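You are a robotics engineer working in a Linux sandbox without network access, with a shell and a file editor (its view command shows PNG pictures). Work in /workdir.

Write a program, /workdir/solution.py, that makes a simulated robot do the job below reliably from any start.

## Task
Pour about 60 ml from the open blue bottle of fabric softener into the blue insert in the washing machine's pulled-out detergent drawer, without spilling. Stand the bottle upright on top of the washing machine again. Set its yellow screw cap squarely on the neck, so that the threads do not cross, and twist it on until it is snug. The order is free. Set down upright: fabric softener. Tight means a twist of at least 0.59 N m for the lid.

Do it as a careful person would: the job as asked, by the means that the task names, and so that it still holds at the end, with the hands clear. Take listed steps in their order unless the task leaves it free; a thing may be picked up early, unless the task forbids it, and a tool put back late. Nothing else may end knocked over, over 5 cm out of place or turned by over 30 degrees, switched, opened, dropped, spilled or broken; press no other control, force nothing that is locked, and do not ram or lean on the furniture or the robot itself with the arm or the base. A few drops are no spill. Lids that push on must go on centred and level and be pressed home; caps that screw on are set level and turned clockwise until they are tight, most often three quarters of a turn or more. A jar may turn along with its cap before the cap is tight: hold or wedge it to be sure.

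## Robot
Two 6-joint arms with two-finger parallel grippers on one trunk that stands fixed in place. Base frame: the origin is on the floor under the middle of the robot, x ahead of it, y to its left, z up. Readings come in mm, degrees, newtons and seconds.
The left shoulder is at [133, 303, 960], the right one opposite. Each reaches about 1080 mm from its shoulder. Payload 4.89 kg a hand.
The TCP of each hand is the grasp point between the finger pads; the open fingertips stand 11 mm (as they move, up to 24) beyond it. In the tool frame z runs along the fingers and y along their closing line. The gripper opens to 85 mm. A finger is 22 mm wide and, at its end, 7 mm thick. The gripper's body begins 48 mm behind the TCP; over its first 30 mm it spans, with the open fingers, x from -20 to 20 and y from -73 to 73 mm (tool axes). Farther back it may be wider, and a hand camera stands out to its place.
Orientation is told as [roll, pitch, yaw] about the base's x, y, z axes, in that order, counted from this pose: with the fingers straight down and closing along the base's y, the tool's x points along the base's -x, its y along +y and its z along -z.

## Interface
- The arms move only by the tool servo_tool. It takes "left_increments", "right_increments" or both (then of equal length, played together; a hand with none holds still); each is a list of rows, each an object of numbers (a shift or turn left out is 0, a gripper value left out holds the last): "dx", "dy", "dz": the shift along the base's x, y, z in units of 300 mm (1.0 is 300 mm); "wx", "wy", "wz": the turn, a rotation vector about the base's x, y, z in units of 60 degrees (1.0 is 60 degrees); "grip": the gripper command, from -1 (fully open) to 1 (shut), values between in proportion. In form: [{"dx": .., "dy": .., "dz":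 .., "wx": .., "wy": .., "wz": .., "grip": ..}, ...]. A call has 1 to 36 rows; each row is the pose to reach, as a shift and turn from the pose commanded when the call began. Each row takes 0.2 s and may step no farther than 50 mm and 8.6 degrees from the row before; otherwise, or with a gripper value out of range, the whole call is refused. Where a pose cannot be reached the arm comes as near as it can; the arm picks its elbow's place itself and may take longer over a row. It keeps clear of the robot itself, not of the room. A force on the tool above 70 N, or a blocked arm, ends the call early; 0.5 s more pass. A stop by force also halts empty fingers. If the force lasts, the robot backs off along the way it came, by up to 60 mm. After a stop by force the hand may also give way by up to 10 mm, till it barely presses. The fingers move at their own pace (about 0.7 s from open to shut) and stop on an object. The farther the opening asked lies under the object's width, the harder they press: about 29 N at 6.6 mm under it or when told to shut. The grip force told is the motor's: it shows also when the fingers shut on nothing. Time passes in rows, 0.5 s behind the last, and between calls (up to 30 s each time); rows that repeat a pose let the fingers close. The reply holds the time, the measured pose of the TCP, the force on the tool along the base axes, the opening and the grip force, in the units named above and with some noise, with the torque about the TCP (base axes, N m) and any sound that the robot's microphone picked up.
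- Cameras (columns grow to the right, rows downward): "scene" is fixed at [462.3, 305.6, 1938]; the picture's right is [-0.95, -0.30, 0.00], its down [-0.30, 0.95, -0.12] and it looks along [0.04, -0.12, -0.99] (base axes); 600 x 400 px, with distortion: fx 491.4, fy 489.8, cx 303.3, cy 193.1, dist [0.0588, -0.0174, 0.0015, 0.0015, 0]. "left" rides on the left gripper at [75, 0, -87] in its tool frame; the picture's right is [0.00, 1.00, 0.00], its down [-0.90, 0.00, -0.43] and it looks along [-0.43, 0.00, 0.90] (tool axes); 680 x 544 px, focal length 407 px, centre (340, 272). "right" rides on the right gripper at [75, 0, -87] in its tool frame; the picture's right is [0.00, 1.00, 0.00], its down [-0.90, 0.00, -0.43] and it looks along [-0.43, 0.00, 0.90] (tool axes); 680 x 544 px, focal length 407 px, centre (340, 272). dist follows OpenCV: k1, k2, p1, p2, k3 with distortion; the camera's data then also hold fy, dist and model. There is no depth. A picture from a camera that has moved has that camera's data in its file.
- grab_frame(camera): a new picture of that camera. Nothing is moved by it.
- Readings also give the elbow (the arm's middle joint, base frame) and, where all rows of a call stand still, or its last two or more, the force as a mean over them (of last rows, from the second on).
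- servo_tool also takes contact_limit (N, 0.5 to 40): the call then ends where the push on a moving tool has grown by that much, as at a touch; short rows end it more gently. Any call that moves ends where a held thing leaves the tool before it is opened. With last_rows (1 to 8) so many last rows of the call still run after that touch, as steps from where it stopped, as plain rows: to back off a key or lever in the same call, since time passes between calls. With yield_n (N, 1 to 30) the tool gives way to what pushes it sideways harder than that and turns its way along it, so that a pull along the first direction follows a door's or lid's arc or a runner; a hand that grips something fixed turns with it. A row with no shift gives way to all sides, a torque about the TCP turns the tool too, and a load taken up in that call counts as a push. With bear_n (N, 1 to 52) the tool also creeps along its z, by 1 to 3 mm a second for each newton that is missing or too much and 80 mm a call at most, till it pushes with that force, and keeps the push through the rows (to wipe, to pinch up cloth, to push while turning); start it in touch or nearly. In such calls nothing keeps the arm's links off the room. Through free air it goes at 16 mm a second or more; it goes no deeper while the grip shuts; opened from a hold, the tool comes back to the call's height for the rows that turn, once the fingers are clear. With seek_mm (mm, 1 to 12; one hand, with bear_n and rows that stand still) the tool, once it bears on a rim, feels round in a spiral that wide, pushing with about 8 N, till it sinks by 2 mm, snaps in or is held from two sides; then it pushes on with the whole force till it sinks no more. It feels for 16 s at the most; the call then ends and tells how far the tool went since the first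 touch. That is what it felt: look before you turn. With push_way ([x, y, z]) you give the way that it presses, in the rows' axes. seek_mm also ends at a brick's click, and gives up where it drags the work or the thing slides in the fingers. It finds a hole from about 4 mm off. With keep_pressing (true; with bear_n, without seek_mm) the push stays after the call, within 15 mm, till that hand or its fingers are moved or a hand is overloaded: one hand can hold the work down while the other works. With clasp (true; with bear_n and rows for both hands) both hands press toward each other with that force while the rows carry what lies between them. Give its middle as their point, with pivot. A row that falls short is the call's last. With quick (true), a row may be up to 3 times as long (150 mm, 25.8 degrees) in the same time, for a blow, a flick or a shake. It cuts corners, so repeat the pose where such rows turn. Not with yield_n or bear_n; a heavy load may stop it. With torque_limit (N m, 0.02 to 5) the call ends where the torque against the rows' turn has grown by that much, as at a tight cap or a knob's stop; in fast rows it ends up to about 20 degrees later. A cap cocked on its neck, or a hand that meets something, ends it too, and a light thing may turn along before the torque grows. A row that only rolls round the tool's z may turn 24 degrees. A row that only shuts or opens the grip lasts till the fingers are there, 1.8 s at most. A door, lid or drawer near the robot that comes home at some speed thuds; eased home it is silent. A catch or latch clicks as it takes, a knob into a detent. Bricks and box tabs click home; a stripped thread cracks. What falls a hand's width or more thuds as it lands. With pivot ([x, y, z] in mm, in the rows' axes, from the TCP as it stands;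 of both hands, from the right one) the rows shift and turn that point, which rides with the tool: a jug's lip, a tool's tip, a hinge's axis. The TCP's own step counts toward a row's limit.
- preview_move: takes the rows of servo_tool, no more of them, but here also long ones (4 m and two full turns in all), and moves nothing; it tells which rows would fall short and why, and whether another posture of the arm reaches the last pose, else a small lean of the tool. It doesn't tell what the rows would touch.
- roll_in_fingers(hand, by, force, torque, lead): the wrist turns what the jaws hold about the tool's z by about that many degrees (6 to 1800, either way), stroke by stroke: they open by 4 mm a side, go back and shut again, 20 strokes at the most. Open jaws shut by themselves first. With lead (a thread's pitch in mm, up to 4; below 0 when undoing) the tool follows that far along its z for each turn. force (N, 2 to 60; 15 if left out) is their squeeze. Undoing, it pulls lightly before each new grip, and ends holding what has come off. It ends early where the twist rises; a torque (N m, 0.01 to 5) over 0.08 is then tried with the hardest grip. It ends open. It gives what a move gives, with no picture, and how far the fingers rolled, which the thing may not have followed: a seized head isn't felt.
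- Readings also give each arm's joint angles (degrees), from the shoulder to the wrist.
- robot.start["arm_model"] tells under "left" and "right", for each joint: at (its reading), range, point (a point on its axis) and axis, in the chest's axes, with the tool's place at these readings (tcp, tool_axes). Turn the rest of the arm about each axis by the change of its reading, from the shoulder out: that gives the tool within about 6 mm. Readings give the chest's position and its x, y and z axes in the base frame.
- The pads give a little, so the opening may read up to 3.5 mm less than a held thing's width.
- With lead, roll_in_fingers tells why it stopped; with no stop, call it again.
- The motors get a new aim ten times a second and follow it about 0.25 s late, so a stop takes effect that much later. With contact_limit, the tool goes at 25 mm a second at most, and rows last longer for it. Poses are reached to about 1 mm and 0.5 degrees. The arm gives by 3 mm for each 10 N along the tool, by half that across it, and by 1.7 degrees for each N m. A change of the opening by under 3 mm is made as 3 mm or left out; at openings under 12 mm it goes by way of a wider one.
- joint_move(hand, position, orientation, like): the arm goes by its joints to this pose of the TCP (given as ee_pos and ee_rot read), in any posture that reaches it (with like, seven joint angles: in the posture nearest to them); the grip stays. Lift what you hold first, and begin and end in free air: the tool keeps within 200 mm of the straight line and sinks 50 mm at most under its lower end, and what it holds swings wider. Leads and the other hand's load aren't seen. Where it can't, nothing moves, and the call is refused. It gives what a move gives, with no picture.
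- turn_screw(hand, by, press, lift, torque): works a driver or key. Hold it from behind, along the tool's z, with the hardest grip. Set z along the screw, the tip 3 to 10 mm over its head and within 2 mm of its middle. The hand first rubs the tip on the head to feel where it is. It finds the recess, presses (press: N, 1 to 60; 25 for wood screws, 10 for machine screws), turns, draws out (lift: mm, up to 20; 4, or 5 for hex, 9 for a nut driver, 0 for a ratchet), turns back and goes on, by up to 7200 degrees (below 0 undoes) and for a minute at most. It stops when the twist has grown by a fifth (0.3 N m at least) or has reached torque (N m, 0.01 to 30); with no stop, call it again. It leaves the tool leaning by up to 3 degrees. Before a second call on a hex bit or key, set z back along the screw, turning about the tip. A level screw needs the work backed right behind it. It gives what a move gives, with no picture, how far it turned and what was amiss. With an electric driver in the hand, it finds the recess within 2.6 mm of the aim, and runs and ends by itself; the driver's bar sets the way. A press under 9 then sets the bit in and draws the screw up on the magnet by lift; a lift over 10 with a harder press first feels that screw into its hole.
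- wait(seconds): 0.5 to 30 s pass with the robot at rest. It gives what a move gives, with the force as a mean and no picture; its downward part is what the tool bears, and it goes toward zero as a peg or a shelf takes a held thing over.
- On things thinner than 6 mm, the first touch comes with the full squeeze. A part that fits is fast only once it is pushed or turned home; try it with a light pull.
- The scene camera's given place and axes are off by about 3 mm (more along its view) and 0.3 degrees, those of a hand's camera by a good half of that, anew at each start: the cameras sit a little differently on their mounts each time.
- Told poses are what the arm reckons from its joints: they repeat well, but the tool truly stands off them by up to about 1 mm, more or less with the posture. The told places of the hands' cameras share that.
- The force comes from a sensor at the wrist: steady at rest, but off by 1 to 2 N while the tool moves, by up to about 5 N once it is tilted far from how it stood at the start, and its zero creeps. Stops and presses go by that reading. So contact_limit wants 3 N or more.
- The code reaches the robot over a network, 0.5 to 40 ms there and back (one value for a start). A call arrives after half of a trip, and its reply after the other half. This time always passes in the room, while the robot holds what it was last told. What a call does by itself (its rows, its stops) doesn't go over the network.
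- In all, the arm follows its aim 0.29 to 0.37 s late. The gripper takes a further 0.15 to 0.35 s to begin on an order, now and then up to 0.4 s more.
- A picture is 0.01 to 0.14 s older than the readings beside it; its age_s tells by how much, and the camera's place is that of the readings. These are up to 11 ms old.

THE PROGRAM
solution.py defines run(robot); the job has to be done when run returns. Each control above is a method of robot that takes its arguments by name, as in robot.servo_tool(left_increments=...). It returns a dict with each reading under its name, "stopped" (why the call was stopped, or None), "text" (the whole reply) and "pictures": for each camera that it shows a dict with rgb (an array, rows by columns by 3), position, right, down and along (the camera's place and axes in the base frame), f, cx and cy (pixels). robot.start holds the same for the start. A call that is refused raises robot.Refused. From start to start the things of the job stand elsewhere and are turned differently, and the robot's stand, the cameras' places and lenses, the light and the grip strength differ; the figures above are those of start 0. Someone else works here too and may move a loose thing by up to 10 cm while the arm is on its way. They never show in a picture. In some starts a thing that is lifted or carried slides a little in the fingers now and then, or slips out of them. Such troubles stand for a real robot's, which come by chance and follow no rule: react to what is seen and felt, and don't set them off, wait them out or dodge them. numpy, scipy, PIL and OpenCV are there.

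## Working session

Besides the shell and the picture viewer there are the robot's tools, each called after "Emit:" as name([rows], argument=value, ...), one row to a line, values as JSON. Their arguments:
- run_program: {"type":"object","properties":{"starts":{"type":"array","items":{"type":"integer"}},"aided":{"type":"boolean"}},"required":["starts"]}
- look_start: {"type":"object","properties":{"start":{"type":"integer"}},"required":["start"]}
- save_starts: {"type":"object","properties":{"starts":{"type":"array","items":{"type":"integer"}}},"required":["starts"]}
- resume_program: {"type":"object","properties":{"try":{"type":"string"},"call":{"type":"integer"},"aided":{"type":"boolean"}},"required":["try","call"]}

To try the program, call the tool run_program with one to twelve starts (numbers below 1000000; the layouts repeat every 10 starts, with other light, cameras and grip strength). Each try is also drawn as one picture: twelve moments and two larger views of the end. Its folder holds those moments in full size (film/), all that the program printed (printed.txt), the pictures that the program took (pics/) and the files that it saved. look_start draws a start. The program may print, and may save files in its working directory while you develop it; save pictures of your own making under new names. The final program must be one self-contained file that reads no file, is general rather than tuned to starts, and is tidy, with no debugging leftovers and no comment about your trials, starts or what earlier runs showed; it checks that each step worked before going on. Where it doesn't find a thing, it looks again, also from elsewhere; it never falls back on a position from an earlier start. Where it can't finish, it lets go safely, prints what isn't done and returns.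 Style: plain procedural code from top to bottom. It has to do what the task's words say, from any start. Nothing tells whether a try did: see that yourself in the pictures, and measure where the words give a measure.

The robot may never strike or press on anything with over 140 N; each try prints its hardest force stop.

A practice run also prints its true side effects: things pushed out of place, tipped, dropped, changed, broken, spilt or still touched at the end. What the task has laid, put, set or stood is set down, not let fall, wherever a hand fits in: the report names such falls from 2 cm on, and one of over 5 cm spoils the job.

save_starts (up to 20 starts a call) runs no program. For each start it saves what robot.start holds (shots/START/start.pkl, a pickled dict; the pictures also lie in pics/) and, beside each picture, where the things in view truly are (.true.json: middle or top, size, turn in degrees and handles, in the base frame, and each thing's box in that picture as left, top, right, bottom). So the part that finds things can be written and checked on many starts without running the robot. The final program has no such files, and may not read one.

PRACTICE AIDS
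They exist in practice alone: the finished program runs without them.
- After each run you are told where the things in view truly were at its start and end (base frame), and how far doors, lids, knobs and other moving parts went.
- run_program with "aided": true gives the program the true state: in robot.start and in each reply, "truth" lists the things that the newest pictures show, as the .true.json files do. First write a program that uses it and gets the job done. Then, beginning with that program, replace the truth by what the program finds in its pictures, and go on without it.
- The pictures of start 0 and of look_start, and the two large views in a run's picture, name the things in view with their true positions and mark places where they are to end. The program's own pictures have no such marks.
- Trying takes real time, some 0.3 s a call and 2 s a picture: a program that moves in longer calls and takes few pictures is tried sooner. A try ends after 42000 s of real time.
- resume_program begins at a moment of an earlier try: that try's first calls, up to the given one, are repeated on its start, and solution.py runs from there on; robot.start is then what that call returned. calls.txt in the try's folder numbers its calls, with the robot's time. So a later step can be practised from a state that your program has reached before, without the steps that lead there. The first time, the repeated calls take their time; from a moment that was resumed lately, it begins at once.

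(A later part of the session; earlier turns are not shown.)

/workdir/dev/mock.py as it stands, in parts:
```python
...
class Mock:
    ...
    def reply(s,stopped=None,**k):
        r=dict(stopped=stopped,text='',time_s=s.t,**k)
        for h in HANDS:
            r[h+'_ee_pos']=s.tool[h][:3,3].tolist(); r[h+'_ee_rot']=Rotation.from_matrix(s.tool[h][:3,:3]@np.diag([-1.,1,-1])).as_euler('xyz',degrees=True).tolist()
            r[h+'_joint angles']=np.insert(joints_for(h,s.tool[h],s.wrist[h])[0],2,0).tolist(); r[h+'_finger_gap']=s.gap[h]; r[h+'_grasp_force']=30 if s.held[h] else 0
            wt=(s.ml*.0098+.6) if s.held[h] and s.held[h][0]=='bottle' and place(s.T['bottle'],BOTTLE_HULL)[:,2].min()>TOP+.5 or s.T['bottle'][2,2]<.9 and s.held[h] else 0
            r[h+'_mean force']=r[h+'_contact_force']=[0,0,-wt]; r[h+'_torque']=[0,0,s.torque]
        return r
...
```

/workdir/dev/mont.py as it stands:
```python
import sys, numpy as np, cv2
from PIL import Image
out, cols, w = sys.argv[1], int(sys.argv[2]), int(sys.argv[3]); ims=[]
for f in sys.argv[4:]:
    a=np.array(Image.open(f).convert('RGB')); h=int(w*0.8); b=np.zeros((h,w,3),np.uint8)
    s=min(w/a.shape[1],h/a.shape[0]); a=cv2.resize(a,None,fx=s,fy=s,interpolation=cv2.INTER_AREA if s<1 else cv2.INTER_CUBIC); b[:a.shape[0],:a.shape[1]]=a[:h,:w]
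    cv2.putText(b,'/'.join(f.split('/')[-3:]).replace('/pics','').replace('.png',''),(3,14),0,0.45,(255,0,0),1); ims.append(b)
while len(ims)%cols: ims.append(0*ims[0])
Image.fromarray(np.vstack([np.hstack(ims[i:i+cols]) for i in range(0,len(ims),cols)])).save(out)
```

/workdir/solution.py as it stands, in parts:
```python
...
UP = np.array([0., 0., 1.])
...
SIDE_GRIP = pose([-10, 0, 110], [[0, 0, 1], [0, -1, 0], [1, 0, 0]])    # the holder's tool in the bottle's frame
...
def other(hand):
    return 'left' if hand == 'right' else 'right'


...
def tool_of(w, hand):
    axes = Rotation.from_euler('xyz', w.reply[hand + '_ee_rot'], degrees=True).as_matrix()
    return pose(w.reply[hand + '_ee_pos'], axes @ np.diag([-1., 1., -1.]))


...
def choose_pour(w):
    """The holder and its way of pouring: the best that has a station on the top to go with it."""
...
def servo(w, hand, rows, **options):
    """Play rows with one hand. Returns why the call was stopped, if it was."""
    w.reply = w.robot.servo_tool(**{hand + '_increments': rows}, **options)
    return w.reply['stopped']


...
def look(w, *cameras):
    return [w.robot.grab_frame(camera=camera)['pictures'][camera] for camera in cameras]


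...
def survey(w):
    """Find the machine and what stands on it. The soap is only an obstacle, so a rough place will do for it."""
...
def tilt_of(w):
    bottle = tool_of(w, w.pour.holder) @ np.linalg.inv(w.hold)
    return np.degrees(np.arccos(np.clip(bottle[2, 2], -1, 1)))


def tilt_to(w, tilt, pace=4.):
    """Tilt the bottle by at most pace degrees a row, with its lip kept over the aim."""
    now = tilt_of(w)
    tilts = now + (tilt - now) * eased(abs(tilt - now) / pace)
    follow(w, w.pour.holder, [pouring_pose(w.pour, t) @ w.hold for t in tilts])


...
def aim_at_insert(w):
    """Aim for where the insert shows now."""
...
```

```bash
cd /workdir && cat runs/012_start2/printed.txt | head -20
```

```text
standing 26.1 [-1.85, -2.67, -1.17] [0.18, 0.03, -0.4] [493.9, 180.9, 960.7] 61.2
up 1 28.6 [-1.87, -2.68, -1.22] [0.2, 0.03, -0.38] [493.8, 180.9, 960.7] 61.2
up 2 30.9 [-2.54, -2.18, -4.88] [0.13, 0.03, -0.42] [494.0, 181.0, 963.0] 61.2
up 3 33.4 [-2.55, -2.13, -4.92] [0.15, 0.02, -0.4] [494.0, 181.0, 963.0] 61.2
up 5 35.8 [-2.91, -1.66, -5.45] [0.19, 0.02, -0.47] [493.9, 180.9, 966.5] 61.2
up 8 38.2 [-2.11, -1.83, -4.65] [0.1, 0.04, -0.34] [494.1, 180.8, 967.5] 61.2
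up 25 40.8 [-2.15, -2.26, -5.15] [0.13, 0.03, -0.36] [493.5, 181.1, 987.1] 61.2
again 42.3 [-2.14, -2.25, -5.16] [0.15, 0.02, -0.34] [493.5, 181.1, 987.1] 61.2
again 43.8 [-2.15, -2.22, -5.15] [0.15, 0.02, -0.35] [493.5, 181.1, 987.1] 61.2
bob 46.4 [-2.62, -1.93, -4.42] [0.07, 0.04, -0.41] [493.4, 181.1, 986.8] 61.2
bob 49.0 [-2.32, -1.6, -4.5] [0.05, 0.04, -0.36] [493.5, 181.1, 987.0] 61.2
bob 51.6 [-1.95, -2.11, -4.49] [0.06, 0.03, -0.33] [493.1, 180.5, 986.9] 61.2
bob 54.2 [-2.74, -1.92, -5.03] [0.1, 0.02, -0.44] [493.2, 180.5, 986.6] 61.2
bob 56.8 [-2.42, -2.13, -5.34] [0.18, 0.01, -0.4] [493.3, 180.5, 986.8] 61.2
bob 59.4 [-2.51, -2.42, -5.12] [0.18, 0.02, -0.42] [493.3, 180.5, 987.0] 61.2
tiny 61.8 [-2.55, -2.39, -5.14] [0.17, 0.02, -0.42] [493.4, 180.5, 987.0] 61.2
tiny 64.2 [-2.56, -2.38, -5.12] [0.16, 0.03, -0.4] [493.4, 180.5, 987.0] 61.2
tiny 66.6 [-2.55, -2.36, -5.18] [0.13, 0.02, -0.39] [493.4, 180.5, 987.0] 61.2
tiny 69.0 [-2.56, -2.36, -5.12] [0.12, 0.02, -0.41] [493.4, 180.5, 987.3] 61.2
   still rows [-2.55, -2.39, -5.13]
```

```bash
cd /workdir && cat > dev/x2.py <<'E'

import json, time
LOG = []
def run(robot):
    w = SimpleNamespace(robot=robot, reply=robot.start, machine=None, things={}, capped=False)
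    h = 'right'; t0 = tool_of(w, h)
    w.hold = SIDE_GRIP
    w.pour = SimpleNamespace(holder=h, side=1)
    def log(tag):
        r = w.reply; e = dict(tag=tag, t=r['time_s'], F=r.get(h + '_mean force'), f=r[h + '_contact_force'], T=r[h + '_torque'], p=r[h + '_ee_pos'], rot=r[h + '_ee_rot'], q=r[h + '_joint angles'], tilt=tilt_of(w), real=time.time())
        LOG.append(e); json.dump(LOG, open('log.json', 'w')); return e
    def still(tag, n=1):
        for _ in range(n):
            servo(w, h, [{}]); e = log(tag)
        return e
    z = t0[:3, 2]
    sgn = np.sign(np.cross(z, (t0 @ np.linalg.inv(SIDE_GRIP))[:3, 2])[2]) * -1
    def roll(d, rows=1, **o):
        servo(w, h, [dict(zip(('wx', 'wy', 'wz'), (z * sgn * d * (k + 1) / rows / 60).tolist())) for k in range(rows)], **o); log('roll %.2f' % d)
    still('start', 3)
    for k in range(12):
        roll(.5); still('a', 2)
    for k in range(12):
        roll(.25); still('b', 2)
    for k in range(6):
        roll(1., 5); still('c', 2)
    roll(-15, 5)
    for k in range(24):
        servo(w, h, [{'dz': 6 / 300}, {}]); still('bob', 3)
E
cat src/[a-g]_*.py dev/x2.py > solution.py; sed -n 19,26p runs/011_start2/calls.txt
```

```text
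19 52.3 s servo_tool
20 52.3 s grab_frame
21 52.4 s grab_frame
22 52.4 s grab_frame
23 53.4 s servo_tool
24 58.9 s servo_tool
25 61.6 s servo_tool
26 63.7 s servo_tool
```

Emit:
resume_program(try="011_start2", call=23)

```text
start 2: the program ran to its end; ended at 236 s after 190 calls; force stops 0; side effects: fabric softener tipped; fabric softener is still touched; picture: runs/013_start2/film.png
truly, at the start (base frame, mm): fabric softener middle [497.0, 192.0, 981.0], turned -97.0 degrees; detergent insert middle [455.0, 15.0, 766.0], turned 40.0 degrees; washing machine top top [640.0, 310.0, 850.0], turned -90.0 degrees
truly, at the end (base frame, mm): fabric softener middle [519.0, -98.0, 920.0], turned -148.0 degrees; detergent insert middle [455.0, 15.0, 766.0], turned 40.0 degrees; washing machine top top [640.0, 310.0, 850.0], turned -90.0 degrees; washing machine detergent drawer middle [454.0, -33.0, 763.0], slid to 170.0 (shut 0.0, open 170.0); washing machine programme dial middle [633.0, 68.0, 779.0], turned to 0.0 degrees (shut 0.0, open 300.0); lid middle [800.0, 220.0, 868.0], turned -90.0 degrees
truly, parts that move: washing machine programme dial turns from 0 (shut) to 300 (open) degrees: 0 at the start, 0 to 0 on the way, 0 at the end; washing machine detergent drawer slides from 0 (shut) to 170 (open) mm: 170 at the start, 170 to 170 on the way, 170 at the end
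```

```bash
cd /workdir && ls runs/013_start2; python - <<'E'
import json,numpy as np
np.set_printoptions(precision=3,suppress=True,linewidth=200)
L=json.load(open('runs/013_start2/log.json'))
for e in L[:95]:
    if e['tag'][:4]!='roll': print(e['tag'],e['t'],'%.2f'%e['tilt'],e['F'],e['f'],e['T'],e['q'][-1],e['p'])
B=[e for e in L if e['tag']=='bob']
F=np.array([e['F'] or e['f'] for e in B]).reshape(-1,3,3); T=np.array([e['T'] for e in B]).reshape(-1,3,3)
print(F.std(1,ddof=1).mean(0),T.std(1,ddof=1).mean(0))
F=F.mean(1);T=T.mean(1);print(F.std(0),T.std(0)); print(F[:,2])
A=np.column_stack([F,np.ones(len(F))]); c=np.linalg.lstsq(A,T,rcond=None)[0]; print(c,(T-A@c).std(0))
E
```

```text
calls.txt
film
film.png
log.json
printed.txt
solution.py
start 54.2 60.10 [-1.94, 3.18, -1.08] [-2.0, 3.2, -1.0] [-0.08, 0.55, -0.64] -59.7 [518.7, -120.1, 909.3]
start 55.1 60.10 [-1.95, 3.19, -1.08] [-2.0, 3.1, -1.1] [-0.08, 0.53, -0.63] -59.7 [518.7, -120.1, 909.3]
start 56.0 60.10 [-1.96, 3.19, -1.07] [-2.0, 3.2, -1.2] [-0.08, 0.53, -0.64] -59.7 [518.7, -120.1, 909.4]
a 57.8 60.20 [-1.89, 3.11, -1.38] [-1.9, 3.2, -1.2] [-0.07, 0.52, -0.62] -59.8 [519.0, -119.9, 908.6]
a 58.7 60.20 [-1.9, 3.08, -1.37] [-2.0, 3.0, -1.3] [-0.06, 0.51, -0.62] -59.8 [519.0, -119.9, 908.6]
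a 60.5 61.00 [-2.09, 3.0, -1.64] [-2.0, 3.0, -1.6] [-0.06, 0.49, -0.62] -60.7 [519.0, -119.9, 909.0]
a 61.4 61.00 [-2.08, 3.02, -1.66] [-2.1, 3.1, -1.7] [-0.05, 0.47, -0.63] -60.7 [519.0, -119.9, 909.0]
a 63.2 61.40 [-2.43, 2.91, -1.29] [-2.5, 2.9, -1.1] [-0.09, 0.53, -0.64] -61.0 [519.1, -120.0, 908.6]
a 64.1 61.40 [-2.45, 2.92, -1.28] [-2.6, 2.7, -1.2] [-0.07, 0.52, -0.62] -61.0 [519.1, -120.0, 908.6]
a 65.9 62.00 [-2.44, 2.82, -1.37] [-2.5, 2.6, -1.4] [-0.06, 0.51, -0.6] -61.6 [519.1, -120.0, 908.9]
a 66.8 62.00 [-2.43, 2.8, -1.36] [-2.6, 2.9, -1.2] [-0.09, 0.54, -0.64] -61.6 [519.1, -120.0, 908.9]
a 68.7 62.40 [-2.1, 2.55, -1.25] [-2.2, 2.5, -1.6] [-0.07, 0.5, -0.56] -62.0 [519.1, -120.1, 909.1]
a 69.6 62.40 [-2.09, 2.54, -1.25] [-2.2, 2.7, -1.4] [-0.07, 0.51, -0.59] -62.0 [519.1, -120.1, 909.1]
a 71.4 63.10 [-2.73, 2.51, -0.76] [-2.7, 2.6, -0.7] [-0.13, 0.61, -0.62] -62.6 [519.2, -120.1, 909.0]
a 72.3 63.10 [-2.72, 2.54, -0.72] [-2.6, 2.6, -0.8] [-0.13, 0.59, -0.61] -62.6 [519.2, -120.1, 909.0]
a 74.1 63.40 [-1.99, 2.27, -0.98] [-2.2, 2.2, -1.0] [-0.1, 0.56, -0.54] -63.1 [519.1, -120.2, 908.8]
a 75.0 63.40 [-1.99, 2.26, -0.99] [-2.1, 2.2, -0.8] [-0.12, 0.58, -0.53] -63.1 [519.1, -120.2, 908.8]
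a 76.8 64.10 [-1.95, 2.38, -1.41] [-2.1, 2.4, -1.5] [-0.07, 0.5, -0.56] -63.7 [519.0, -120.3, 909.0]
a 77.7 64.10 [-1.97, 2.38, -1.41] [-2.1, 2.4, -1.4] [-0.08, 0.51, -0.56] -63.7 [519.0, -120.3, 909.1]
a 79.6 64.50 [-2.25, 2.48, -1.3] [-2.1, 2.6, -1.5] [-0.07, 0.49, -0.57] -64.1 [519.0, -120.4, 908.9]
a 80.5 64.50 [-2.22, 2.49, -1.33] [-2.1, 2.5, -1.4] [-0.09, 0.5, -0.56] -64.1 [519.0, -120.4, 908.9]
a 82.2 64.80 [-2.44, 2.54, -1.61] [-2.4, 2.8, -1.9] [-0.04, 0.45, -0.62] -64.4 [519.2, -120.4, 908.7]
a 83.2 64.80 [-2.45, 2.55, -1.61] [-2.5, 2.7, -1.5] [-0.07, 0.49, -0.61] -64.4 [519.2, -120.3, 908.7]
a 85.0 65.40 [-2.56, 2.3, -1.54] [-2.6, 2.3, -1.6] [-0.06, 0.49, -0.58] -64.9 [519.2, -120.4, 909.0]
a 85.8 65.40 [-2.55, 2.3, -1.55] [-2.6, 2.4, -1.6] [-0.07, 0.5, -0.59] -64.9 [519.3, -120.4, 909.1]
a 87.6 65.90 [-2.08, 2.16, -1.43] [-1.9, 2.2, -1.5] [-0.08, 0.5, -0.52] -65.5 [519.1, -120.5, 908.6]
a 88.5 65.90 [-2.11, 2.16, -1.42] [-2.2, 2.0, -1.5] [-0.08, 0.49, -0.52] -65.5 [519.2, -120.5, 908.7]
b 90.3 66.10 [-1.95, 2.08, -1.41] [-1.9, 2.1, -1.3] [-0.09, 0.52, -0.51] -65.7 [519.2, -120.5, 909.0]
b 91.2 66.10 [-1.95, 2.1, -1.44] [-1.8, 2.3, -1.3] [-0.09, 0.53, -0.53] -65.7 [519.2, -120.5, 909.0]
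b 93.0 66.20 [-1.87, 2.38, -1.32] [-1.8, 2.3, -1.3] [-0.08, 0.51, -0.51] -65.8 [518.4, -119.9, 909.3]
b 93.9 66.20 [-1.86, 2.39, -1.31] [-1.8, 2.4, -1.4] [-0.07, 0.5, -0.53] -65.8 [518.4, -119.9, 909.3]
b 95.7 66.40 [-2.2, 2.63, -1.62] [-2.3, 2.6, -1.3] [-0.07, 0.5, -0.59] -66.0 [518.3, -120.0, 908.6]
b 96.6 66.40 [-2.21, 2.62, -1.62] [-2.1, 2.7, -1.8] [-0.04, 0.46, -0.59] -66.0 [518.3, -120.0, 908.6]
b 98.6 66.90 [-1.94, 2.47, -1.56] [-2.2, 2.4, -1.5] [-0.08, 0.5, -0.56] -66.6 [518.8, -119.7, 909.0]
b 99.5 66.90 [-2.0, 2.49, -1.49] [-2.0, 2.5, -1.5] [-0.08, 0.5, -0.56] -66.6 [518.8, -119.6, 909.0]
b 101.3 67.10 [-2.16, 2.66, -1.22] [-2.1, 2.6, -1.1] [-0.11, 0.55, -0.56] -66.7 [518.8, -119.7, 908.6]
b 102.2 67.10 [-2.19, 2.67, -1.2] [-2.3, 2.7, -1.3] [-0.09, 0.52, -0.61] -66.7 [518.8, -119.7, 908.6]
b 104.0 67.30 [-2.23, 2.67, -1.19] [-2.0, 2.7, -1.3] [-0.08, 0.53, -0.58] -66.9 [518.8, -119.7, 909.0]
b 104.9 67.30 [-2.2, 2.67, -1.21] [-2.3, 2.7, -1.4] [-0.08, 0.51, -0.6] -66.9 [518.8, -119.7, 909.0]
b 106.7 67.50 [-2.25, 2.45, -1.2] [-2.3, 2.5, -1.1] [-0.1, 0.55, -0.58] -67.0 [518.9, -119.8, 908.6]
b 107.6 67.50 [-2.28, 2.47, -1.2] [-2.3, 2.6, -0.9] [-0.11, 0.57, -0.59] -67.0 [518.9, -119.8, 908.6]
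b 110.0 68.00 [-2.01, 2.47, -1.43] [-2.1, 2.4, -1.4] [-0.07, 0.51, -0.56] -67.6 [519.0, -119.9, 908.9]
b 110.9 68.00 [-1.98, 2.48, -1.43] [-1.8, 2.5, -1.3] [-0.08, 0.51, -0.55] -67.6 [518.9, -119.9, 908.9]
b 112.7 68.20 [-2.02, 2.49, -1.44] [-2.1, 2.6, -1.4] [-0.09, 0.51, -0.58] -67.8 [519.0, -119.9, 909.3]
b 113.6 68.20 [-2.01, 2.49, -1.45] [-1.9, 2.5, -1.4] [-0.08, 0.51, -0.56] -67.8 [519.0, -119.9, 909.3]
b 115.4 68.40 [-2.41, 2.54, -1.53] [-2.4, 2.6, -1.6] [-0.07, 0.48, -0.6] -67.9 [519.0, -120.0, 908.6]
b 116.3 68.40 [-2.4, 2.56, -1.54] [-2.6, 2.4, -1.7] [-0.05, 0.47, -0.59] -67.9 [519.0, -120.0, 908.6]
b 118.1 68.50 [-2.42, 2.59, -1.69] [-2.2, 2.5, -1.8] [-0.05, 0.45, -0.58] -68.1 [519.0, -120.0, 908.9]
b 119.0 68.50 [-2.38, 2.63, -1.7] [-2.2, 2.5, -1.8] [-0.05, 0.46, -0.57] -68.1 [519.0, -120.0, 908.9]
b 120.9 68.90 [-2.23, 2.66, -1.57] [-2.1, 2.9, -1.5] [-0.07, 0.49, -0.62] -68.6 [519.1, -120.1, 908.9]
b 121.8 68.90 [-2.21, 2.66, -1.58] [-2.3, 2.7, -1.5] [-0.07, 0.49, -0.61] -68.6 [519.1, -120.1, 908.9]
c 124.4 69.80 [-2.39, 2.93, -1.95] [-2.5, 2.9, -2.1] [-0.02, 0.42, -0.65] -69.3 [519.2, -120.2, 908.5]
c 125.3 69.80 [-2.39, 2.92, -1.94] [-2.3, 3.0, -2.1] [-0.02, 0.42, -0.65] -69.3 [519.2, -120.2, 908.6]
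c 127.9 70.70 [-2.87, 2.48, -2.22] [-2.9, 2.3, -2.4] [-0.01, 0.38, -0.6] -70.3 [519.0, -120.2, 909.1]
c 128.8 70.70 [-2.86, 2.47, -2.22] [-3.0, 2.7, -2.1] [-0.02, 0.42, -0.64] -70.3 [519.0, -120.2, 909.1]
c 131.4 71.80 [-2.14, 3.18, -1.31] [-1.9, 3.1, -1.3] [-0.09, 0.49, -0.62] -71.4 [518.6, -119.9, 909.3]
c 132.3 71.80 [-2.12, 3.17, -1.27] [-2.4, 3.1, -1.3] [-0.1, 0.5, -0.65] -71.4 [518.6, -119.9, 909.3]
c 134.9 72.80 [-1.7, 3.24, -1.23] [-1.8, 3.1, -1.2] [-0.11, 0.53, -0.61] -72.5 [518.7, -120.0, 909.2]
c 135.8 72.80 [-1.7, 3.26, -1.25] [-1.6, 3.4, -1.2] [-0.1, 0.53, -0.64] -72.5 [518.7, -120.0, 909.2]
c 138.4 73.70 [-1.75, 2.94, -1.12] [-1.6, 3.0, -1.2] [-0.1, 0.52, -0.58] -73.3 [518.7, -120.1, 908.9]
c 139.3 73.70 [-1.75, 2.97, -1.15] [-1.7, 2.9, -1.1] [-0.1, 0.52, -0.57] -73.3 [518.8, -120.1, 908.9]
c 141.9 74.90 [-2.24, 2.87, -2.14] [-2.3, 2.9, -2.2] [-0.03, 0.4, -0.62] -74.5 [518.8, -120.2, 908.8]
c 142.8 74.90 [-2.25, 2.88, -2.11] [-2.3, 2.8, -1.9] [-0.06, 0.43, -0.61] -74.5 [518.8, -120.2, 908.8]
bob 146.5 59.90 [-2.21, 3.14, -1.41] [-2.2, 3.1, -1.4] [-0.06, 0.51, -0.63] -59.5 [519.0, -120.3, 908.8]
[0.011 0.013 0.015] [0.008 0.012 0.014]
[0.245 0.349 0.334] [0.026 0.04  0.05 ]
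[-1.427 -1.343 -1.927 -1.853 -1.78  -2.267 -1.017 -1.643 -2.087 -1.553 -1.65  -1.863 -1.303 -2.073 -1.397 -1.727 -1.39  -2.043 -1.103 -1.38  -2.157 -1.887 -1.41  -1.467]
[[-0.005 -0.     0.085]
 [ 0.003 -0.006 -0.118]
 [-0.067  0.115  0.   ]
 [-0.183  0.683 -0.078]] [0.011 0.01  0.009]
```

```bash
cd /workdir && python - <<'E'
import json,numpy as np
from scipy.spatial.transform import Rotation as R
np.set_printoptions(precision=4,suppress=True,linewidth=200)
L=json.load(open('runs/013_start2/log.json'))
B=[e for e in L if e['tag']=='bob']
def ax(e): return R.from_euler('xyz',e['rot'],degrees=True).as_matrix()@np.diag([-1,1,-1.])
z=ax(B[0])[:,2]; n=np.cross(z,[0,0,1]); n/=np.linalg.norm(n); print(z,n)
f=np.array([e['f'] for e in B]); F=np.array([e['F'] for e in B]); T=np.array([e['T'] for e in B])
for lev in (.12,.13,.14,.145,.15,.16):
    M=((T+np.cross(lev*z,f))@n).reshape(-1,3); print(lev,'within',M.std(1,ddof=1).mean(),'between',M.mean(1).std(), 'mean',M.mean())
lev=.143
for e in L[:95]:
    if e['tag'][:4]!='roll': print(e['tag'],'%.1f'%e['tilt'],'%.3f'%(((np.array(e['T'])+np.cross(lev*ax(e)[:,2],e['f']))@n)/.153),e['F'][2],end=' | ')
E
```

```text
[0.8548 0.5187 0.0166] [ 0.5187 -0.8549  0.    ]
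0.12 within 0.005308715289847876 between 0.01109988951786934 mean -0.6341405911680906
0.13 within 0.005226225620148572 between 0.009622415562561902 mean -0.650714140687303
0.14 within 0.0053024585615600835 between 0.009138869786046977 mean -0.6672876902065155
0.145 within 0.0054061488875609244 between 0.00933071503044661 mean -0.6755744649661216
0.15 within 0.005549160745987605 between 0.009797536753285058 mean -0.6838612397257279
0.16 within 0.006006372228970286 between 0.011402159341790542 mean -0.7004347892449402
start 60.1 -4.278 -1.08 | start 60.1 -4.259 -1.08 | start 60.1 -4.353 -1.07 | a 60.2 -4.265 -1.38 | a 60.2 -4.265 -1.37 | a 61.0 -4.435 -1.64 | a 61.0 -4.382 -1.66 | a 61.4 -4.286 -1.29 | a 61.4 -4.253 -1.28 | a 62.0 -4.348 -1.37 | a 62.0 -4.431 -1.36 | a 62.4 -4.518 -1.25 | a 62.4 -4.388 -1.25 | a 63.1 -4.487 -0.76 | a 63.1 -4.470 -0.72 | a 63.4 -4.392 -0.98 | a 63.4 -4.386 -0.99 | a 64.1 -4.423 -1.41 | a 64.1 -4.420 -1.41 | a 64.5 -4.371 -1.3 | a 64.5 -4.400 -1.33 | a 64.8 -4.416 -1.61 | a 64.8 -4.365 -1.61 | a 65.4 -4.417 -1.54 | a 65.4 -4.507 -1.55 | a 65.9 -4.460 -1.43 | a 65.9 -4.400 -1.42 | b 66.1 -4.418 -1.41 | b 66.1 -4.476 -1.44 | b 66.2 -4.330 -1.32 | b 66.2 -4.335 -1.31 | b 66.4 -4.236 -1.62 | b 66.4 -4.382 -1.62 | b 66.9 -4.458 -1.56 | b 66.9 -4.461 -1.49 | b 67.1 -4.467 -1.22 | b 67.1 -4.417 -1.2 | b 67.3 -4.442 -1.19 | b 67.3 -4.420 -1.21 | b 67.5 -4.429 -1.2 | b 67.5 -4.389 -1.2 | b 68.0 -4.387 -1.43 | b 68.0 -4.332 -1.43 | b 68.2 -4.456 -1.44 | b 68.2 -4.424 -1.45 | b 68.4 -4.403 -1.53 | b 68.4 -4.368 -1.54 | b 68.5 -4.355 -1.69 | b 68.5 -4.411 -1.7 | b 68.9 -4.373 -1.57 | b 68.9 -4.369 -1.58 | c 69.8 -4.365 -1.95 | c 69.8 -4.369 -1.94 | c 70.7 -4.380 -2.22 | c 70.7 -4.359 -2.22 | c 71.8 -4.258 -1.31 | c 71.8 -4.341 -1.27 | c 72.8 -4.457 -1.23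 | c 72.8 -4.427 -1.25 | c 73.7 -4.369 -1.12 | c 73.7 -4.273 -1.15 | c 74.9 -4.386 -2.14 | c 74.9 -4.374 -2.11 | bob 59.9 -4.357 -1.41 | 
```

```bash
cd /workdir && cat > dev/xlib.py <<'E'

import json, time, pickle
LOG = []
def setup(robot, start):
    st = pickle.load(open('/workdir/shots/%d/start.pkl' % start, 'rb'))
    w = SimpleNamespace(robot=SimpleNamespace(start=st), reply=st, machine=None, things={}, capped=False)
    survey(w); w.pour = choose_pour(w); w.robot, w.reply = robot, robot.start; w.hold = SIDE_GRIP
    return w
def wt(w):
    h = w.pour.holder; z = tool_of(w, h)[:3, 2]
    return float((w.reply[h + '_torque'] + np.cross(.138 * z, w.reply[h + '_contact_force'])) @ np.cross(UP, z) / .148)
def log(w, tag):
    h = w.pour.holder
    r = w.reply; e = dict(tag=tag, t=r['time_s'], F=r.get(h + '_mean force'), f=r[h + '_contact_force'], T=r[h + '_torque'], p=r[h + '_ee_pos'], rot=r[h + '_ee_rot'], q=r[h + '_joint angles'], tilt=tilt_of(w), real=time.time(), W=wt(w), text=[l for l in r['text'].split('\n') if not l.startswith(('left_', 'right_', 'time', 'chest'))])
    LOG.append(e); json.dump(LOG, open('log.json', 'w')); return e
def still(w, tag):
    servo(w, w.pour.holder, [{}]); return log(w, tag)
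def roll(w, ds):
    z = tool_of(w, w.pour.holder)[:3, 2] * -w.pour.side
    servo(w, w.pour.holder, [dict(zip(('wx', 'wy', 'wz'), (z * d / 60).tolist())) for d in ds]); return log(w, 'roll')
def bobs(w, n, tag):
    out = []
    for k in range(n):
        servo(w, w.pour.holder, [{'dz': 5 / 300}, {}, {}, {}]); out.append(log(w, tag)['W'])
    print(tag, 'W %.3f +- %.3f' % (np.mean(out), np.std(out) / np.sqrt(n)), 'F %.3f' % np.mean([e['F'][2] for e in LOG[-n:]]))
    return np.mean(out)
E
cat > dev/x3.py <<'E'

def run(robot):
    w = setup(robot, 2); h = w.pour.holder; c = other(h)
    aim_at_insert(w); tilt_to(w, 70)
    bobs(w, 20, 'before')
    tilt_to(w, 89, 2)
    look(w, c, 'scene')
    while tilt_of(w) < 104:
        roll(w, [.5]); a = still(w, 'a'); b = still(w, 'b')
        if b['F'][2] - a['F'][2] > .05: break
    look(w, c, 'scene')
    for k in range(6):
        if b['F'][2] - a['F'][2] > .28: break
        b = still(w, 'flow'); look(w, c)
    roll(w, [-6, -12, -15]); look(w, c)
    for k in range(4): still(w, 'back'); look(w, c)
    tilt_to(w, 70)
    bobs(w, 20, 'after')
    look(w, c, 'scene')
E
cat > dev/showlog.py <<'E'
import json,sys
L=json.load(open(sys.argv[1]+'/log.json')); p=None
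for e in L:
    if e['tag'] not in ('before','after','after2','after3'): print('%-6s t %.1f tilt %.2f Fz %s fz %.1f W %.2f real %.0f %s'%(e['tag'],e['t'],e['tilt'],e['F'] and e['F'][2],e['f'][2],e['W'],e['real']-(p or e)['real'],' '.join(e['text'])[:100]))
    p=e
E
cat src/[a-g]_*.py dev/xlib.py dev/x3.py > solution.py
```

```text
(no output)
```

Emit:
resume_program(try="011_start2", call=23)

```text
start 2: the program ran to its end; ended at 154 s after 87 calls; force stops 0; side effects: fabric softener tipped; fabric softener is still touched; picture: runs/014_start2/film.png
truly, at the start (base frame, mm): fabric softener middle [497.0, 192.0, 981.0], turned -97.0 degrees; detergent insert middle [455.0, 15.0, 766.0], turned 40.0 degrees; washing machine top top [640.0, 310.0, 850.0], turned -90.0 degrees
truly, at the end (base frame, mm): fabric softener middle [521.0, -105.0, 901.0], turned -150.0 degrees; detergent insert middle [455.0, 15.0, 766.0], turned 40.0 degrees; washing machine top top [640.0, 310.0, 850.0], turned -90.0 degrees; washing machine detergent drawer middle [454.0, -33.0, 763.0], slid to 170.0 (shut 0.0, open 170.0); washing machine programme dial middle [633.0, 68.0, 779.0], turned to 0.0 degrees (shut 0.0, open 300.0); washing machine door middle [638.0, 61.0, 510.0], turned to 0.0 degrees (shut 0.0, open 125.0); lid middle [800.0, 220.0, 868.0], turned -90.0 degrees
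truly, parts that move: washing machine detergent drawer slides from 0 (shut) to 170 (open) mm: 170 at the start, 170 to 170 on the way, 170 at the end; washing machine programme dial turns from 0 (shut) to 300 (open) degrees: 0 at the start, 0 to 0 on the way, 0 at the end; washing machine door turns from 0 (shut) to 125 (open) degrees: 0 at the start, 0 to 0 on the way, 0 at the end
before W 4.498 +- 0.011 F -1.308
after W 4.122 +- 0.011 F -1.231
```

```bash
cd /workdir; python dev/showlog.py runs/014_start2; ls runs/014_start2/pics
```

```text
roll   t 99.8 tilt 89.50 Fz None fz -1.5 W 4.53 real 256 right joints allow a turn about the tool's z of: [260.0, -80.0]
a      t 100.7 tilt 89.50 Fz -1.56 fz -1.6 W 4.41 real 26 right joints allow a turn about the tool's z of: [260.0, -80.0]
b      t 101.6 tilt 89.50 Fz -1.56 fz -1.5 W 4.47 real 2 right joints allow a turn about the tool's z of: [260.0, -80.0]
roll   t 102.5 tilt 90.00 Fz None fz -1.6 W 4.57 real 65 right joints allow a turn about the tool's z of: [260.0, -80.0]
a      t 103.4 tilt 90.00 Fz -1.54 fz -1.6 W 4.51 real 30 right joints allow a turn about the tool's z of: [260.0, -80.0]
b      t 104.3 tilt 90.00 Fz -1.54 fz -1.5 W 4.51 real 3 right joints allow a turn about the tool's z of: [260.0, -80.0]
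roll   t 105.2 tilt 90.50 Fz None fz -2.1 W 4.52 real 65 right joints allow a turn about the tool's z of: [260.0, -80.0]
a      t 106.1 tilt 90.50 Fz -2.0 fz -1.8 W 4.54 real 32 right joints allow a turn about the tool's z of: [260.0, -80.0]
b      t 107.0 tilt 90.50 Fz -2.01 fz -1.9 W 4.48 real 3 right joints allow a turn about the tool's z of: [260.0, -80.0]
roll   t 107.9 tilt 90.90 Fz None fz -2.1 W 4.62 real 65 right joints allow a turn about the tool's z of: [260.0, -80.0]
a      t 108.8 tilt 90.90 Fz -2.02 fz -2.1 W 4.50 real 124 right joints allow a turn about the tool's z of: [260.0, -80.0]
b      t 109.7 tilt 90.90 Fz -1.98 fz -2.1 W 4.37 real 116 right joints allow a turn about the tool's z of: [260.0, -80.0]
roll   t 110.6 tilt 91.60 Fz None fz -1.9 W 4.22 real 69 right joints allow a turn about the tool's z of: [260.0, -80.0]
a      t 111.5 tilt 91.60 Fz -1.85 fz -1.9 W 4.25 real 130 right joints allow a turn about the tool's z of: [260.0, -80.0]
b      t 112.4 tilt 91.60 Fz -1.76 fz -1.8 W 4.16 real 125 right joints allow a turn about the tool's z of: [260.0, -80.0]
flow   t 113.3 tilt 91.60 Fz -1.75 fz -1.7 W 4.18 real 19 right joints allow a turn about the tool's z of: [260.0, -80.0]
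flow   t 114.2 tilt 91.60 Fz -1.76 fz -1.7 W 4.12 real 4 right joints allow a turn about the tool's z of: [260.0, -80.0]
flow   t 115.1 tilt 91.60 Fz -1.73 fz -1.6 W 4.15 real 3 right joints allow a turn about the tool's z of: [260.0, -80.0]
flow   t 116.0 tilt 91.60 Fz -1.73 fz -1.7 W 4.22 real 3 right joints allow a turn about the tool's z of: [260.0, -80.0]
flow   t 116.9 tilt 91.60 Fz -1.73 fz -1.5 W 4.09 real 3 right joints allow a turn about the tool's z of: [260.0, -80.0]
flow   t 117.8 tilt 91.60 Fz -1.71 fz -1.5 W 4.18 real 3 right joints allow a turn about the tool's z of: [260.0, -80.0]
roll   t 119.4 tilt 76.40 Fz None fz -0.9 W 4.25 real 204 right joints allow a turn about the tool's z of: [250.0, -90.0]
back   t 120.3 tilt 76.60 Fz -0.72 fz -0.9 W 4.03 real 42 right joints allow a turn about the tool's z of: [250.0, -90.0]
back   t 121.2 tilt 76.50 Fz -0.72 fz -0.9 W 4.11 real 4 right joints allow a turn about the tool's z of: [250.0, -90.0]
back   t 122.1 tilt 76.50 Fz -0.74 fz -0.8 W 4.17 real 3 right joints allow a turn about the tool's z of: [250.0, -90.0]
back   t 123.0 tilt 76.50 Fz -0.78 fz -0.8 W 4.11 real 3 right joints allow a turn about the tool's z of: [250.0, -90.0]
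034_left.json
034_left.png
064_left.json
064_left.png
065_scene.json
065_scene.png
083_left.json
083_left.png
084_scene.json
084_scene.png
086_left.json
086_left.png
088_left.json
088_left.png
090_left.json
090_left.png
092_left.json
092_left.png
094_left.json
094_left.png
096_left.json
096_left.png
099_left.json
099_left.png
101_left.json
101_left.png
103_left.json
103_left.png
105_left.json
105_left.png
107_left.json
107_left.png
133_left.json
133_left.png
134_scene.json
134_scene.png
```

```bash
cd /workdir && P=runs/014_start2/pics; python dev/mont.py /tmp/m.png 3 600 $P/064_left.png $P/083_left.png $P/086_left.png $P/099_left.png $P/133_left.png $P/084_scene.png
```

```text
(no output)
```

View /tmp/m.png

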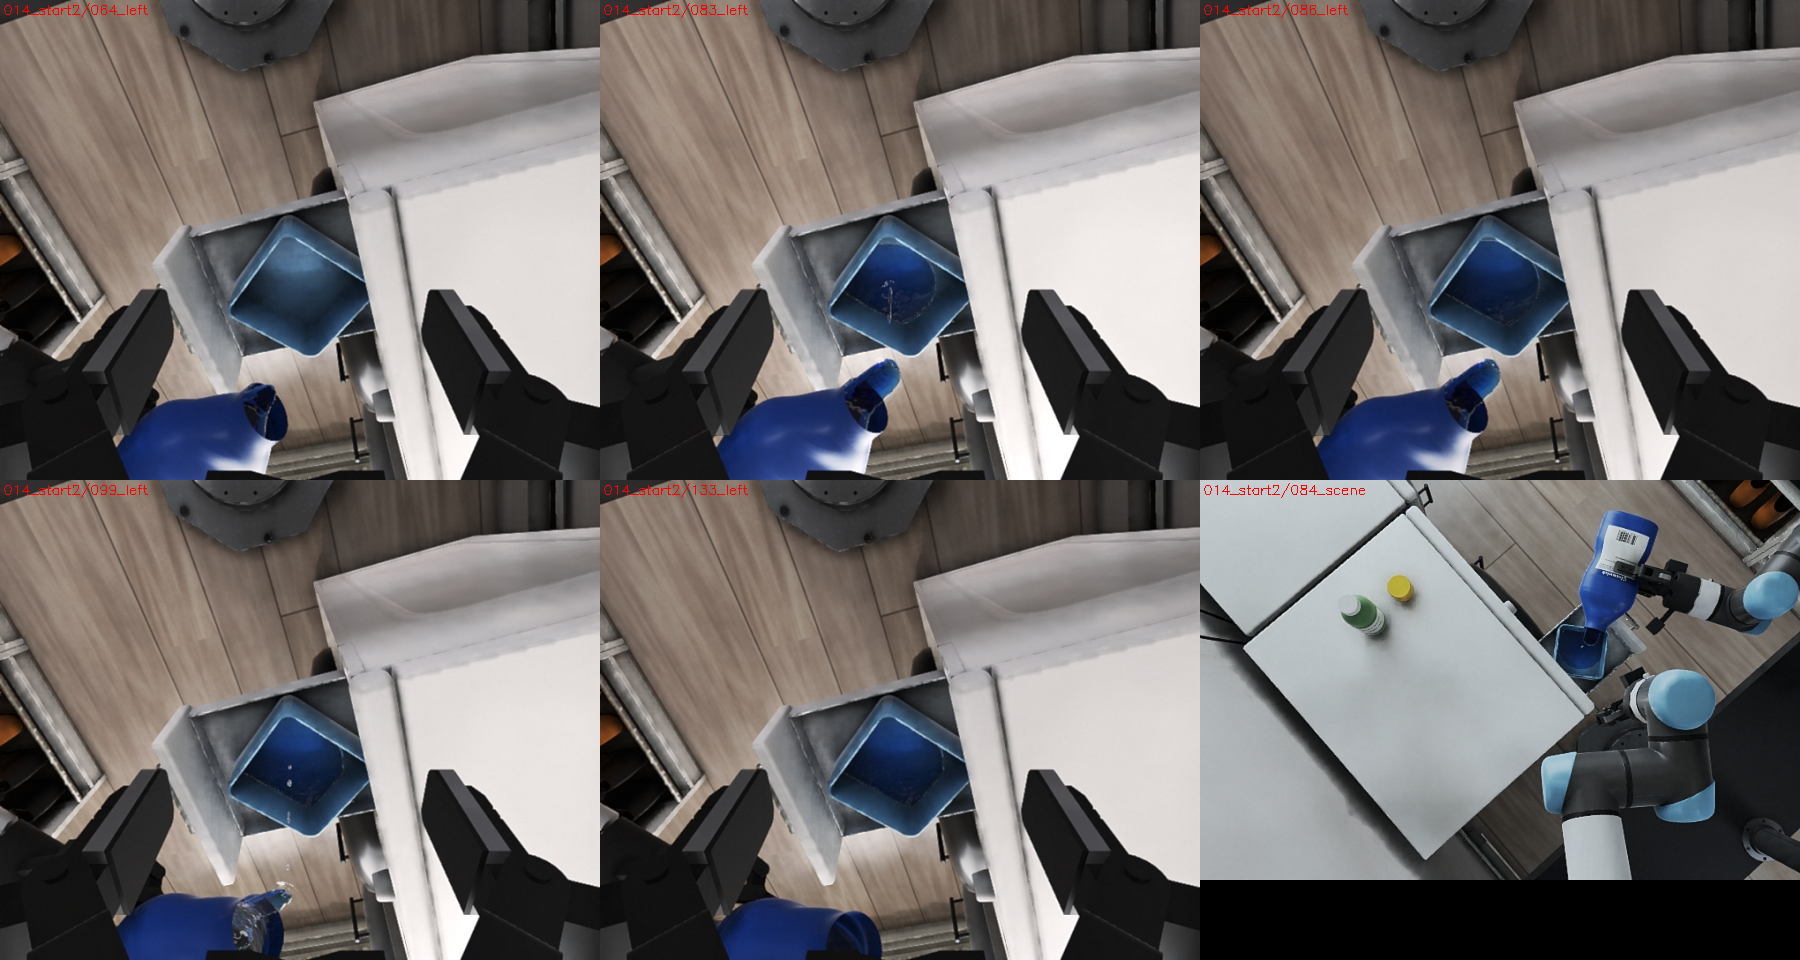

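```bash
cd /workdir && cat dev/mock.py | head -150; python - <<'E'
import json
L=json.load(open('/workdir/runs/014_start2/log.json'))
print([round(b['real']-a['real']) for a,b in zip(L,L[1:]) if b['tag'] in('before','after')])
import numpy as np
for t in ('before','after'):
    x=np.array([e['W'] for e in L if e['tag']==t]); print(np.round(x,2), np.corrcoef(x[1:],x[:-1])[0,1])
E
```

```text
import sys,glob,time,json,pickle,traceback; sys.path.insert(0,'dev')
import numpy as np
G={}
exec(''.join(open(f).read() for f in sorted(glob.glob('src/[a-h]_*.py'))),G); globals().update({k:v for k,v in G.items() if not k.startswith('__')})
from t2 import things
np.set_printoptions(precision=0,suppress=True,linewidth=200)
class Mock:
    class Refused(Exception): pass
    def __init__(s,machine,T,tools,rng,shove=None):
        s.M=machine; s.T=T; s.tool=tools; s.wrist=dict(left=1,right=1); s.gap=dict(left=85.,right=85.); s.held=dict(left=None,right=None); s.t=0; s.rng=rng
        s.worst=(1e9,''); s.log=[]; s.torque=0; s.shove=shove; s.ml=400.; s.poured=0; s.looks=0; s.start=s.reply(); s.start['pictures']={c:c for c in ('scene','left','right')}
    def reply(s,stopped=None,**k):
        r=dict(stopped=stopped,text='',time_s=s.t,**k)
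        for h in HANDS:
            r[h+'_ee_pos']=s.tool[h][:3,3].tolist(); r[h+'_ee_rot']=Rotation.from_matrix(s.tool[h][:3,:3]@np.diag([-1.,1,-1])).as_euler('xyz',degrees=True).tolist()
            r[h+'_joint angles']=np.insert(joints_for(h,s.tool[h],s.wrist[h])[0],2,0).tolist(); r[h+'_finger_gap']=s.gap[h]; r[h+'_grasp_force']=30 if s.held[h] else 0
            wt=(s.ml*.0098+.6) if s.held[h] and s.held[h][0]=='bottle' and place(s.T['bottle'],BOTTLE_HULL)[:,2].min()>TOP+.5 or s.T['bottle'][2,2]<.9 and s.held[h] else 0
            r[h+'_mean force']=r[h+'_contact_force']=[0,0,-wt]; r[h+'_torque']=[0,0,s.torque]
        return r
    def check(s,h,q,tag):
        w=SimpleNamespace(machine=s.M); c,r=arm_spheres(h,q)
        near={n:f for n,f in s.T.items() if n in BULK and not(s.held[h] and s.held[h][0]==n) and np.linalg.norm((f[:3,3]-c[0,-1]/2-c[0,-2]/2)[:2])>(75 if n=='bottle' else 45) and f[2,2]>.99 and abs(f[2,3]-TOP)<30}
        load=load_of(BOTTLE_HULL if s.held[h][0]=='bottle' else CAP_HULL,s.held[h][1],0) if s.held[h] else ()
        o=other(h); g=min(room_round(w,h,q,near,load)[0],sphere_gap((c,r),arm_spheres(o,joints_for(o,s.tool[o],s.wrist[o])))[0])
        if g<s.worst[0]: s.worst=(round(float(g),1),h,tag,s.tool[h][:3,3].round(),round(s.t))
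    def put(s,h,T):
        s.tool[h]=T
        if s.held[h]: s.T[s.held[h][0]]=T@np.linalg.inv(s.held[h][1])
        if s.shove and not any(s.held.values()) or s.shove and s.shove=='cap' and not s.held[h]:
            f=s.T[s.shove]
            if np.linalg.norm((T[:3,3]-f[:3,3])[:2])<s.rng.uniform(30,200):
                for _ in range(50):
                    n=pose(np.r_[s.rng.uniform(-70,70,2),0])@f@standing(0,0,s.rng.uniform(-40,40),0); u,v=(np.linalg.inv(s.M)@n)[:2,3]
                    if 60<u<520 and 60<v<420 and all(distance(n,o)>120 for k,o in s.T.items() if k!=s.shove): s.T[s.shove]=n; break
                s.shove=None
    def flow(s,dt):
        tilt=np.degrees(np.arccos(np.clip(s.T['bottle'][2,2],-1,1))); over=s.ml-(330-(tilt-90)*50) if tilt>60 else 0
        d=max(0,over)*(1-np.exp(-dt*.3)); s.ml-=d; s.poured+=d; s.t+=dt
    def servo_tool(s,left_increments=None,right_increments=None,contact_limit=None,bear_n=None,seek_mm=None,pivot=None,**k):
        h='left' if left_increments else 'right'; rows=left_increments or right_increments; assert 1<=len(rows)<=36
        T0=s.tool[h]; prev=T0; s.flow(.5)
        for i,r in enumerate(rows):
            R=turn(np.array([r.get(k,0) for k in('wx','wy','wz')]),60); pv=np.zeros(3) if pivot is None else np.array(pivot)
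            T=pose(T0[:3,3]+pv-R@pv+300*np.array([r.get(k,0) for k in('dx','dy','dz')]),R@T0[:3,:3]); a,b=difference(prev,T); prev=T; s.flow(.2)
            if np.linalg.norm(a)>50 or np.linalg.norm(b)>8.6: raise s.Refused('row too long %s %s'%(a,b))
            q=joints_for(h,T,s.wrist[h])
            if np.isnan(q).any(): s.log.append('unreachable'); return s.reply()
            if s.held[h] and contact_limit and (T@np.linalg.inv(s.held[h][1]))[2,3]<TOP:
                s.put(h,raised(T,TOP-(T@np.linalg.inv(s.held[h][1]))[2,3])); return s.reply('touch')
            s.put(h,T); s.check(h,q,'servo')
            if s.held[h] and s.held[h][0]=='cap' and getattr(s,'tight',0) and i==0: s.torque+=.2
            if 'grip' in r:
                s.t+=1.5
                if r['grip']<0:
                    if s.held[h] and s.T[s.held[h][0]][2,3]<TOP+10: s.T[s.held[h][0]][2,3]=TOP
                    s.held[h]=None; s.gap[h]=85.
                elif not s.held[h]:
                    s.gap[h]=0
                    for n,z,g in(('cap',28,49.5),('bottle',254,42.5),('bottle',110,61.5)):
                        if np.linalg.norm(s.T[n][:3,3]+z*UP-T[:3,3])<16: s.held[h]=(n,np.linalg.inv(s.T[n])@T); s.gap[h]=g; break
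        if bear_n and s.held[h]: s.put(h,raised(s.tool[h],TOP+RIM-CAP_SEAT-s.T['cap'][2,3])); return s.reply('seated' if seek_mm else None)
        return s.reply()
    def joint_move(s,hand,position,orientation,like):
        q0=joints_for(hand,s.tool[hand],s.wrist[hand])[0]; s.wrist[hand]=np.sign(like[5]); s.t+=4; s.log.append('flip '+hand)
        s.put(hand,pose(position,Rotation.from_euler('xyz',orientation,degrees=True).as_matrix()@np.diag([-1.,1,-1])))
        for q in np.linspace(q0,np.delete(like,2),20): s.check(hand,q[None],'joint')
        return s.reply()
    def wait(s,seconds): s.flow(seconds+.5); return s.reply()
    def grab_frame(s,camera): s.looks+=1; return dict(pictures={camera:camera})
    def roll_in_fingers(s,hand,**k): s.t+=45; s.tight=1; s.held[hand]=None; s.gap[hand]=74; return s.reply('the twist at the wrist rose to the torque asked for',**{'fingers rolled':270})
def play(label,M,T,tools,seed=0,shove=None,verbose=False):
    rng=np.random.default_rng(seed); m=Mock(M,T,tools,rng,shove); W={}
    def sight(w,p,name):
        W['w']=w
        if name=='cap' and m.T['cap'][2,3]>TOP+20: return []
        return [(.9,pose(np.r_[rng.normal(0,4 if p=='scene' else .7,2),0])@m.T[name])]
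    G['sightings']=sight; G['machine_from']=lambda p,i:(.9,M@standing(*rng.normal([0,6],4),0,0))
    G['mouth_in']=lambda p,b: m.T['bottle'][:3,3]+MOUTH*UP; G['held_thing_in']=lambda p,n,e,f: max(either_way(m.T[n]),key=lambda b:b[:3,0]@e[:3,0]) if n=='bottle' else pose(m.T[n][:3,3],e[:3,:3])
    for n in ('move_over_top','make_way'):
        if n+'_0' not in G: G[n+'_0']=G[n]
    def mot(w,h,name,*a): m.log.append('shift '+name+' '+h); return G['move_over_top_0'](w,h,name,*a)
    G['move_over_top']=mot
    G['print']=(lambda *a:m.log.append(' '.join(map(str,a)))) 
    t0=time.time()
    try: G['run'](m); err=''
    except Exception as e: err='EXC '+repr(e)+' @ '+' > '.join(f.name for f in traceback.extract_tb(e.__traceback__)[1:])
    p=getattr(W['w'],'pour',None); b=np.linalg.inv(M)@m.T['bottle']
    print(label,'t %.0f cpu %.0f looks %d'%(m.t,time.time()-t0,m.looks),(p.holder,round(p.yaw),p.side,p.wrist,round(p.heights[-1])) if p else None,'station',b[:2,3],round(yaw_of(b)),'ml %.0f'%m.poured,'worst',m.worst,[l for l in m.log if l!='{}' and not l.startswith('{')],err,flush=True)
def real(s):
    st=pickle.load(open(f'shots/{s}/start.pkl','rb')); TT=things(s); P=st['pictures']; w=SimpleNamespace(machine=None,things={},reply=st)
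    tt=TT['washing machine top']; w.machine=standing(*tt['top'][:2],tt['yaw']+90,0)@pose([-293,-238,0])
    for name in ('insert','bottle','cap','soap'): w.things[name]=max([v for c in P for v in sightings(w,P[c],name)],key=lambda v:v[0])[1]
    return w.machine,w.things,{h:tool_of(w,h) for h in HANDS}
STANDS=[(-247,-72,0),(-297,-72,0),(-347,-72,0),(-397,-72,0),(-447,-72,0),(-347,-172,0),(-250,-270,45),(-197,-222,45),(-150,-290,45),(100,-420,90),(200,-470,90),(300,-420,90)]
def fake(k):
    rng=np.random.default_rng(k); st=STANDS[k%len(STANDS)]; M=np.linalg.inv(standing(*st,0))
    while True:
        T=dict(insert=M@standing(107,rng.uniform(-80,-33),0,741),bottle=M@standing(rng.uniform(100,330),rng.uniform(55,360),rng.uniform(0,180)),cap=M@standing(453,148),soap=M@standing(rng.uniform(320,530),rng.uniform(230,410)))
        if distance(T['bottle'],T['soap'])>130 and distance(T['cap'],T['soap'])>85 and distance(T['cap'],T['bottle'])>130: break
    return st,M,T,dict(left=from_above([380,rng.uniform(250,420) if st[2]==0 else 200,1280],0),right=from_above([385,-40 if st[2]==0 else -160,1230],0))
if __name__=='__main__':
    mode=sys.argv[1]; ks=range(int(sys.argv[2]),int(sys.argv[3]))
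    for k in ks:
        if mode=='real': play(k,*real(k%20),seed=k,shove=[None,None,'bottle','cap'][k//10%4])
        else: st,*a=fake(k); play((k,st),*a,seed=k,shove=[None,'bottle','cap'][k//12%3])
[4, 4, 4, 4, 4, 4, 4, 4, 4, 4, 4, 4, 4, 4, 4, 4, 4, 3, 4, 9, 4, 4, 4, 4, 4, 4, 4, 4, 4, 4, 4, 4, 4, 4, 4, 4, 3, 4, 4]
[4.47 4.55 4.44 4.46 4.48 4.44 4.58 4.51 4.42 4.46 4.58 4.58 4.52 4.54
 4.5  4.54 4.43 4.48 4.48 4.48] 0.09495407151165863
[4.1  4.16 4.1  4.15 4.1  4.14 4.11 4.03 4.21 4.03 4.16 4.2  4.07 4.1
 4.12 4.08 4.08 4.16 4.17 4.16] -0.38085962313463095
```

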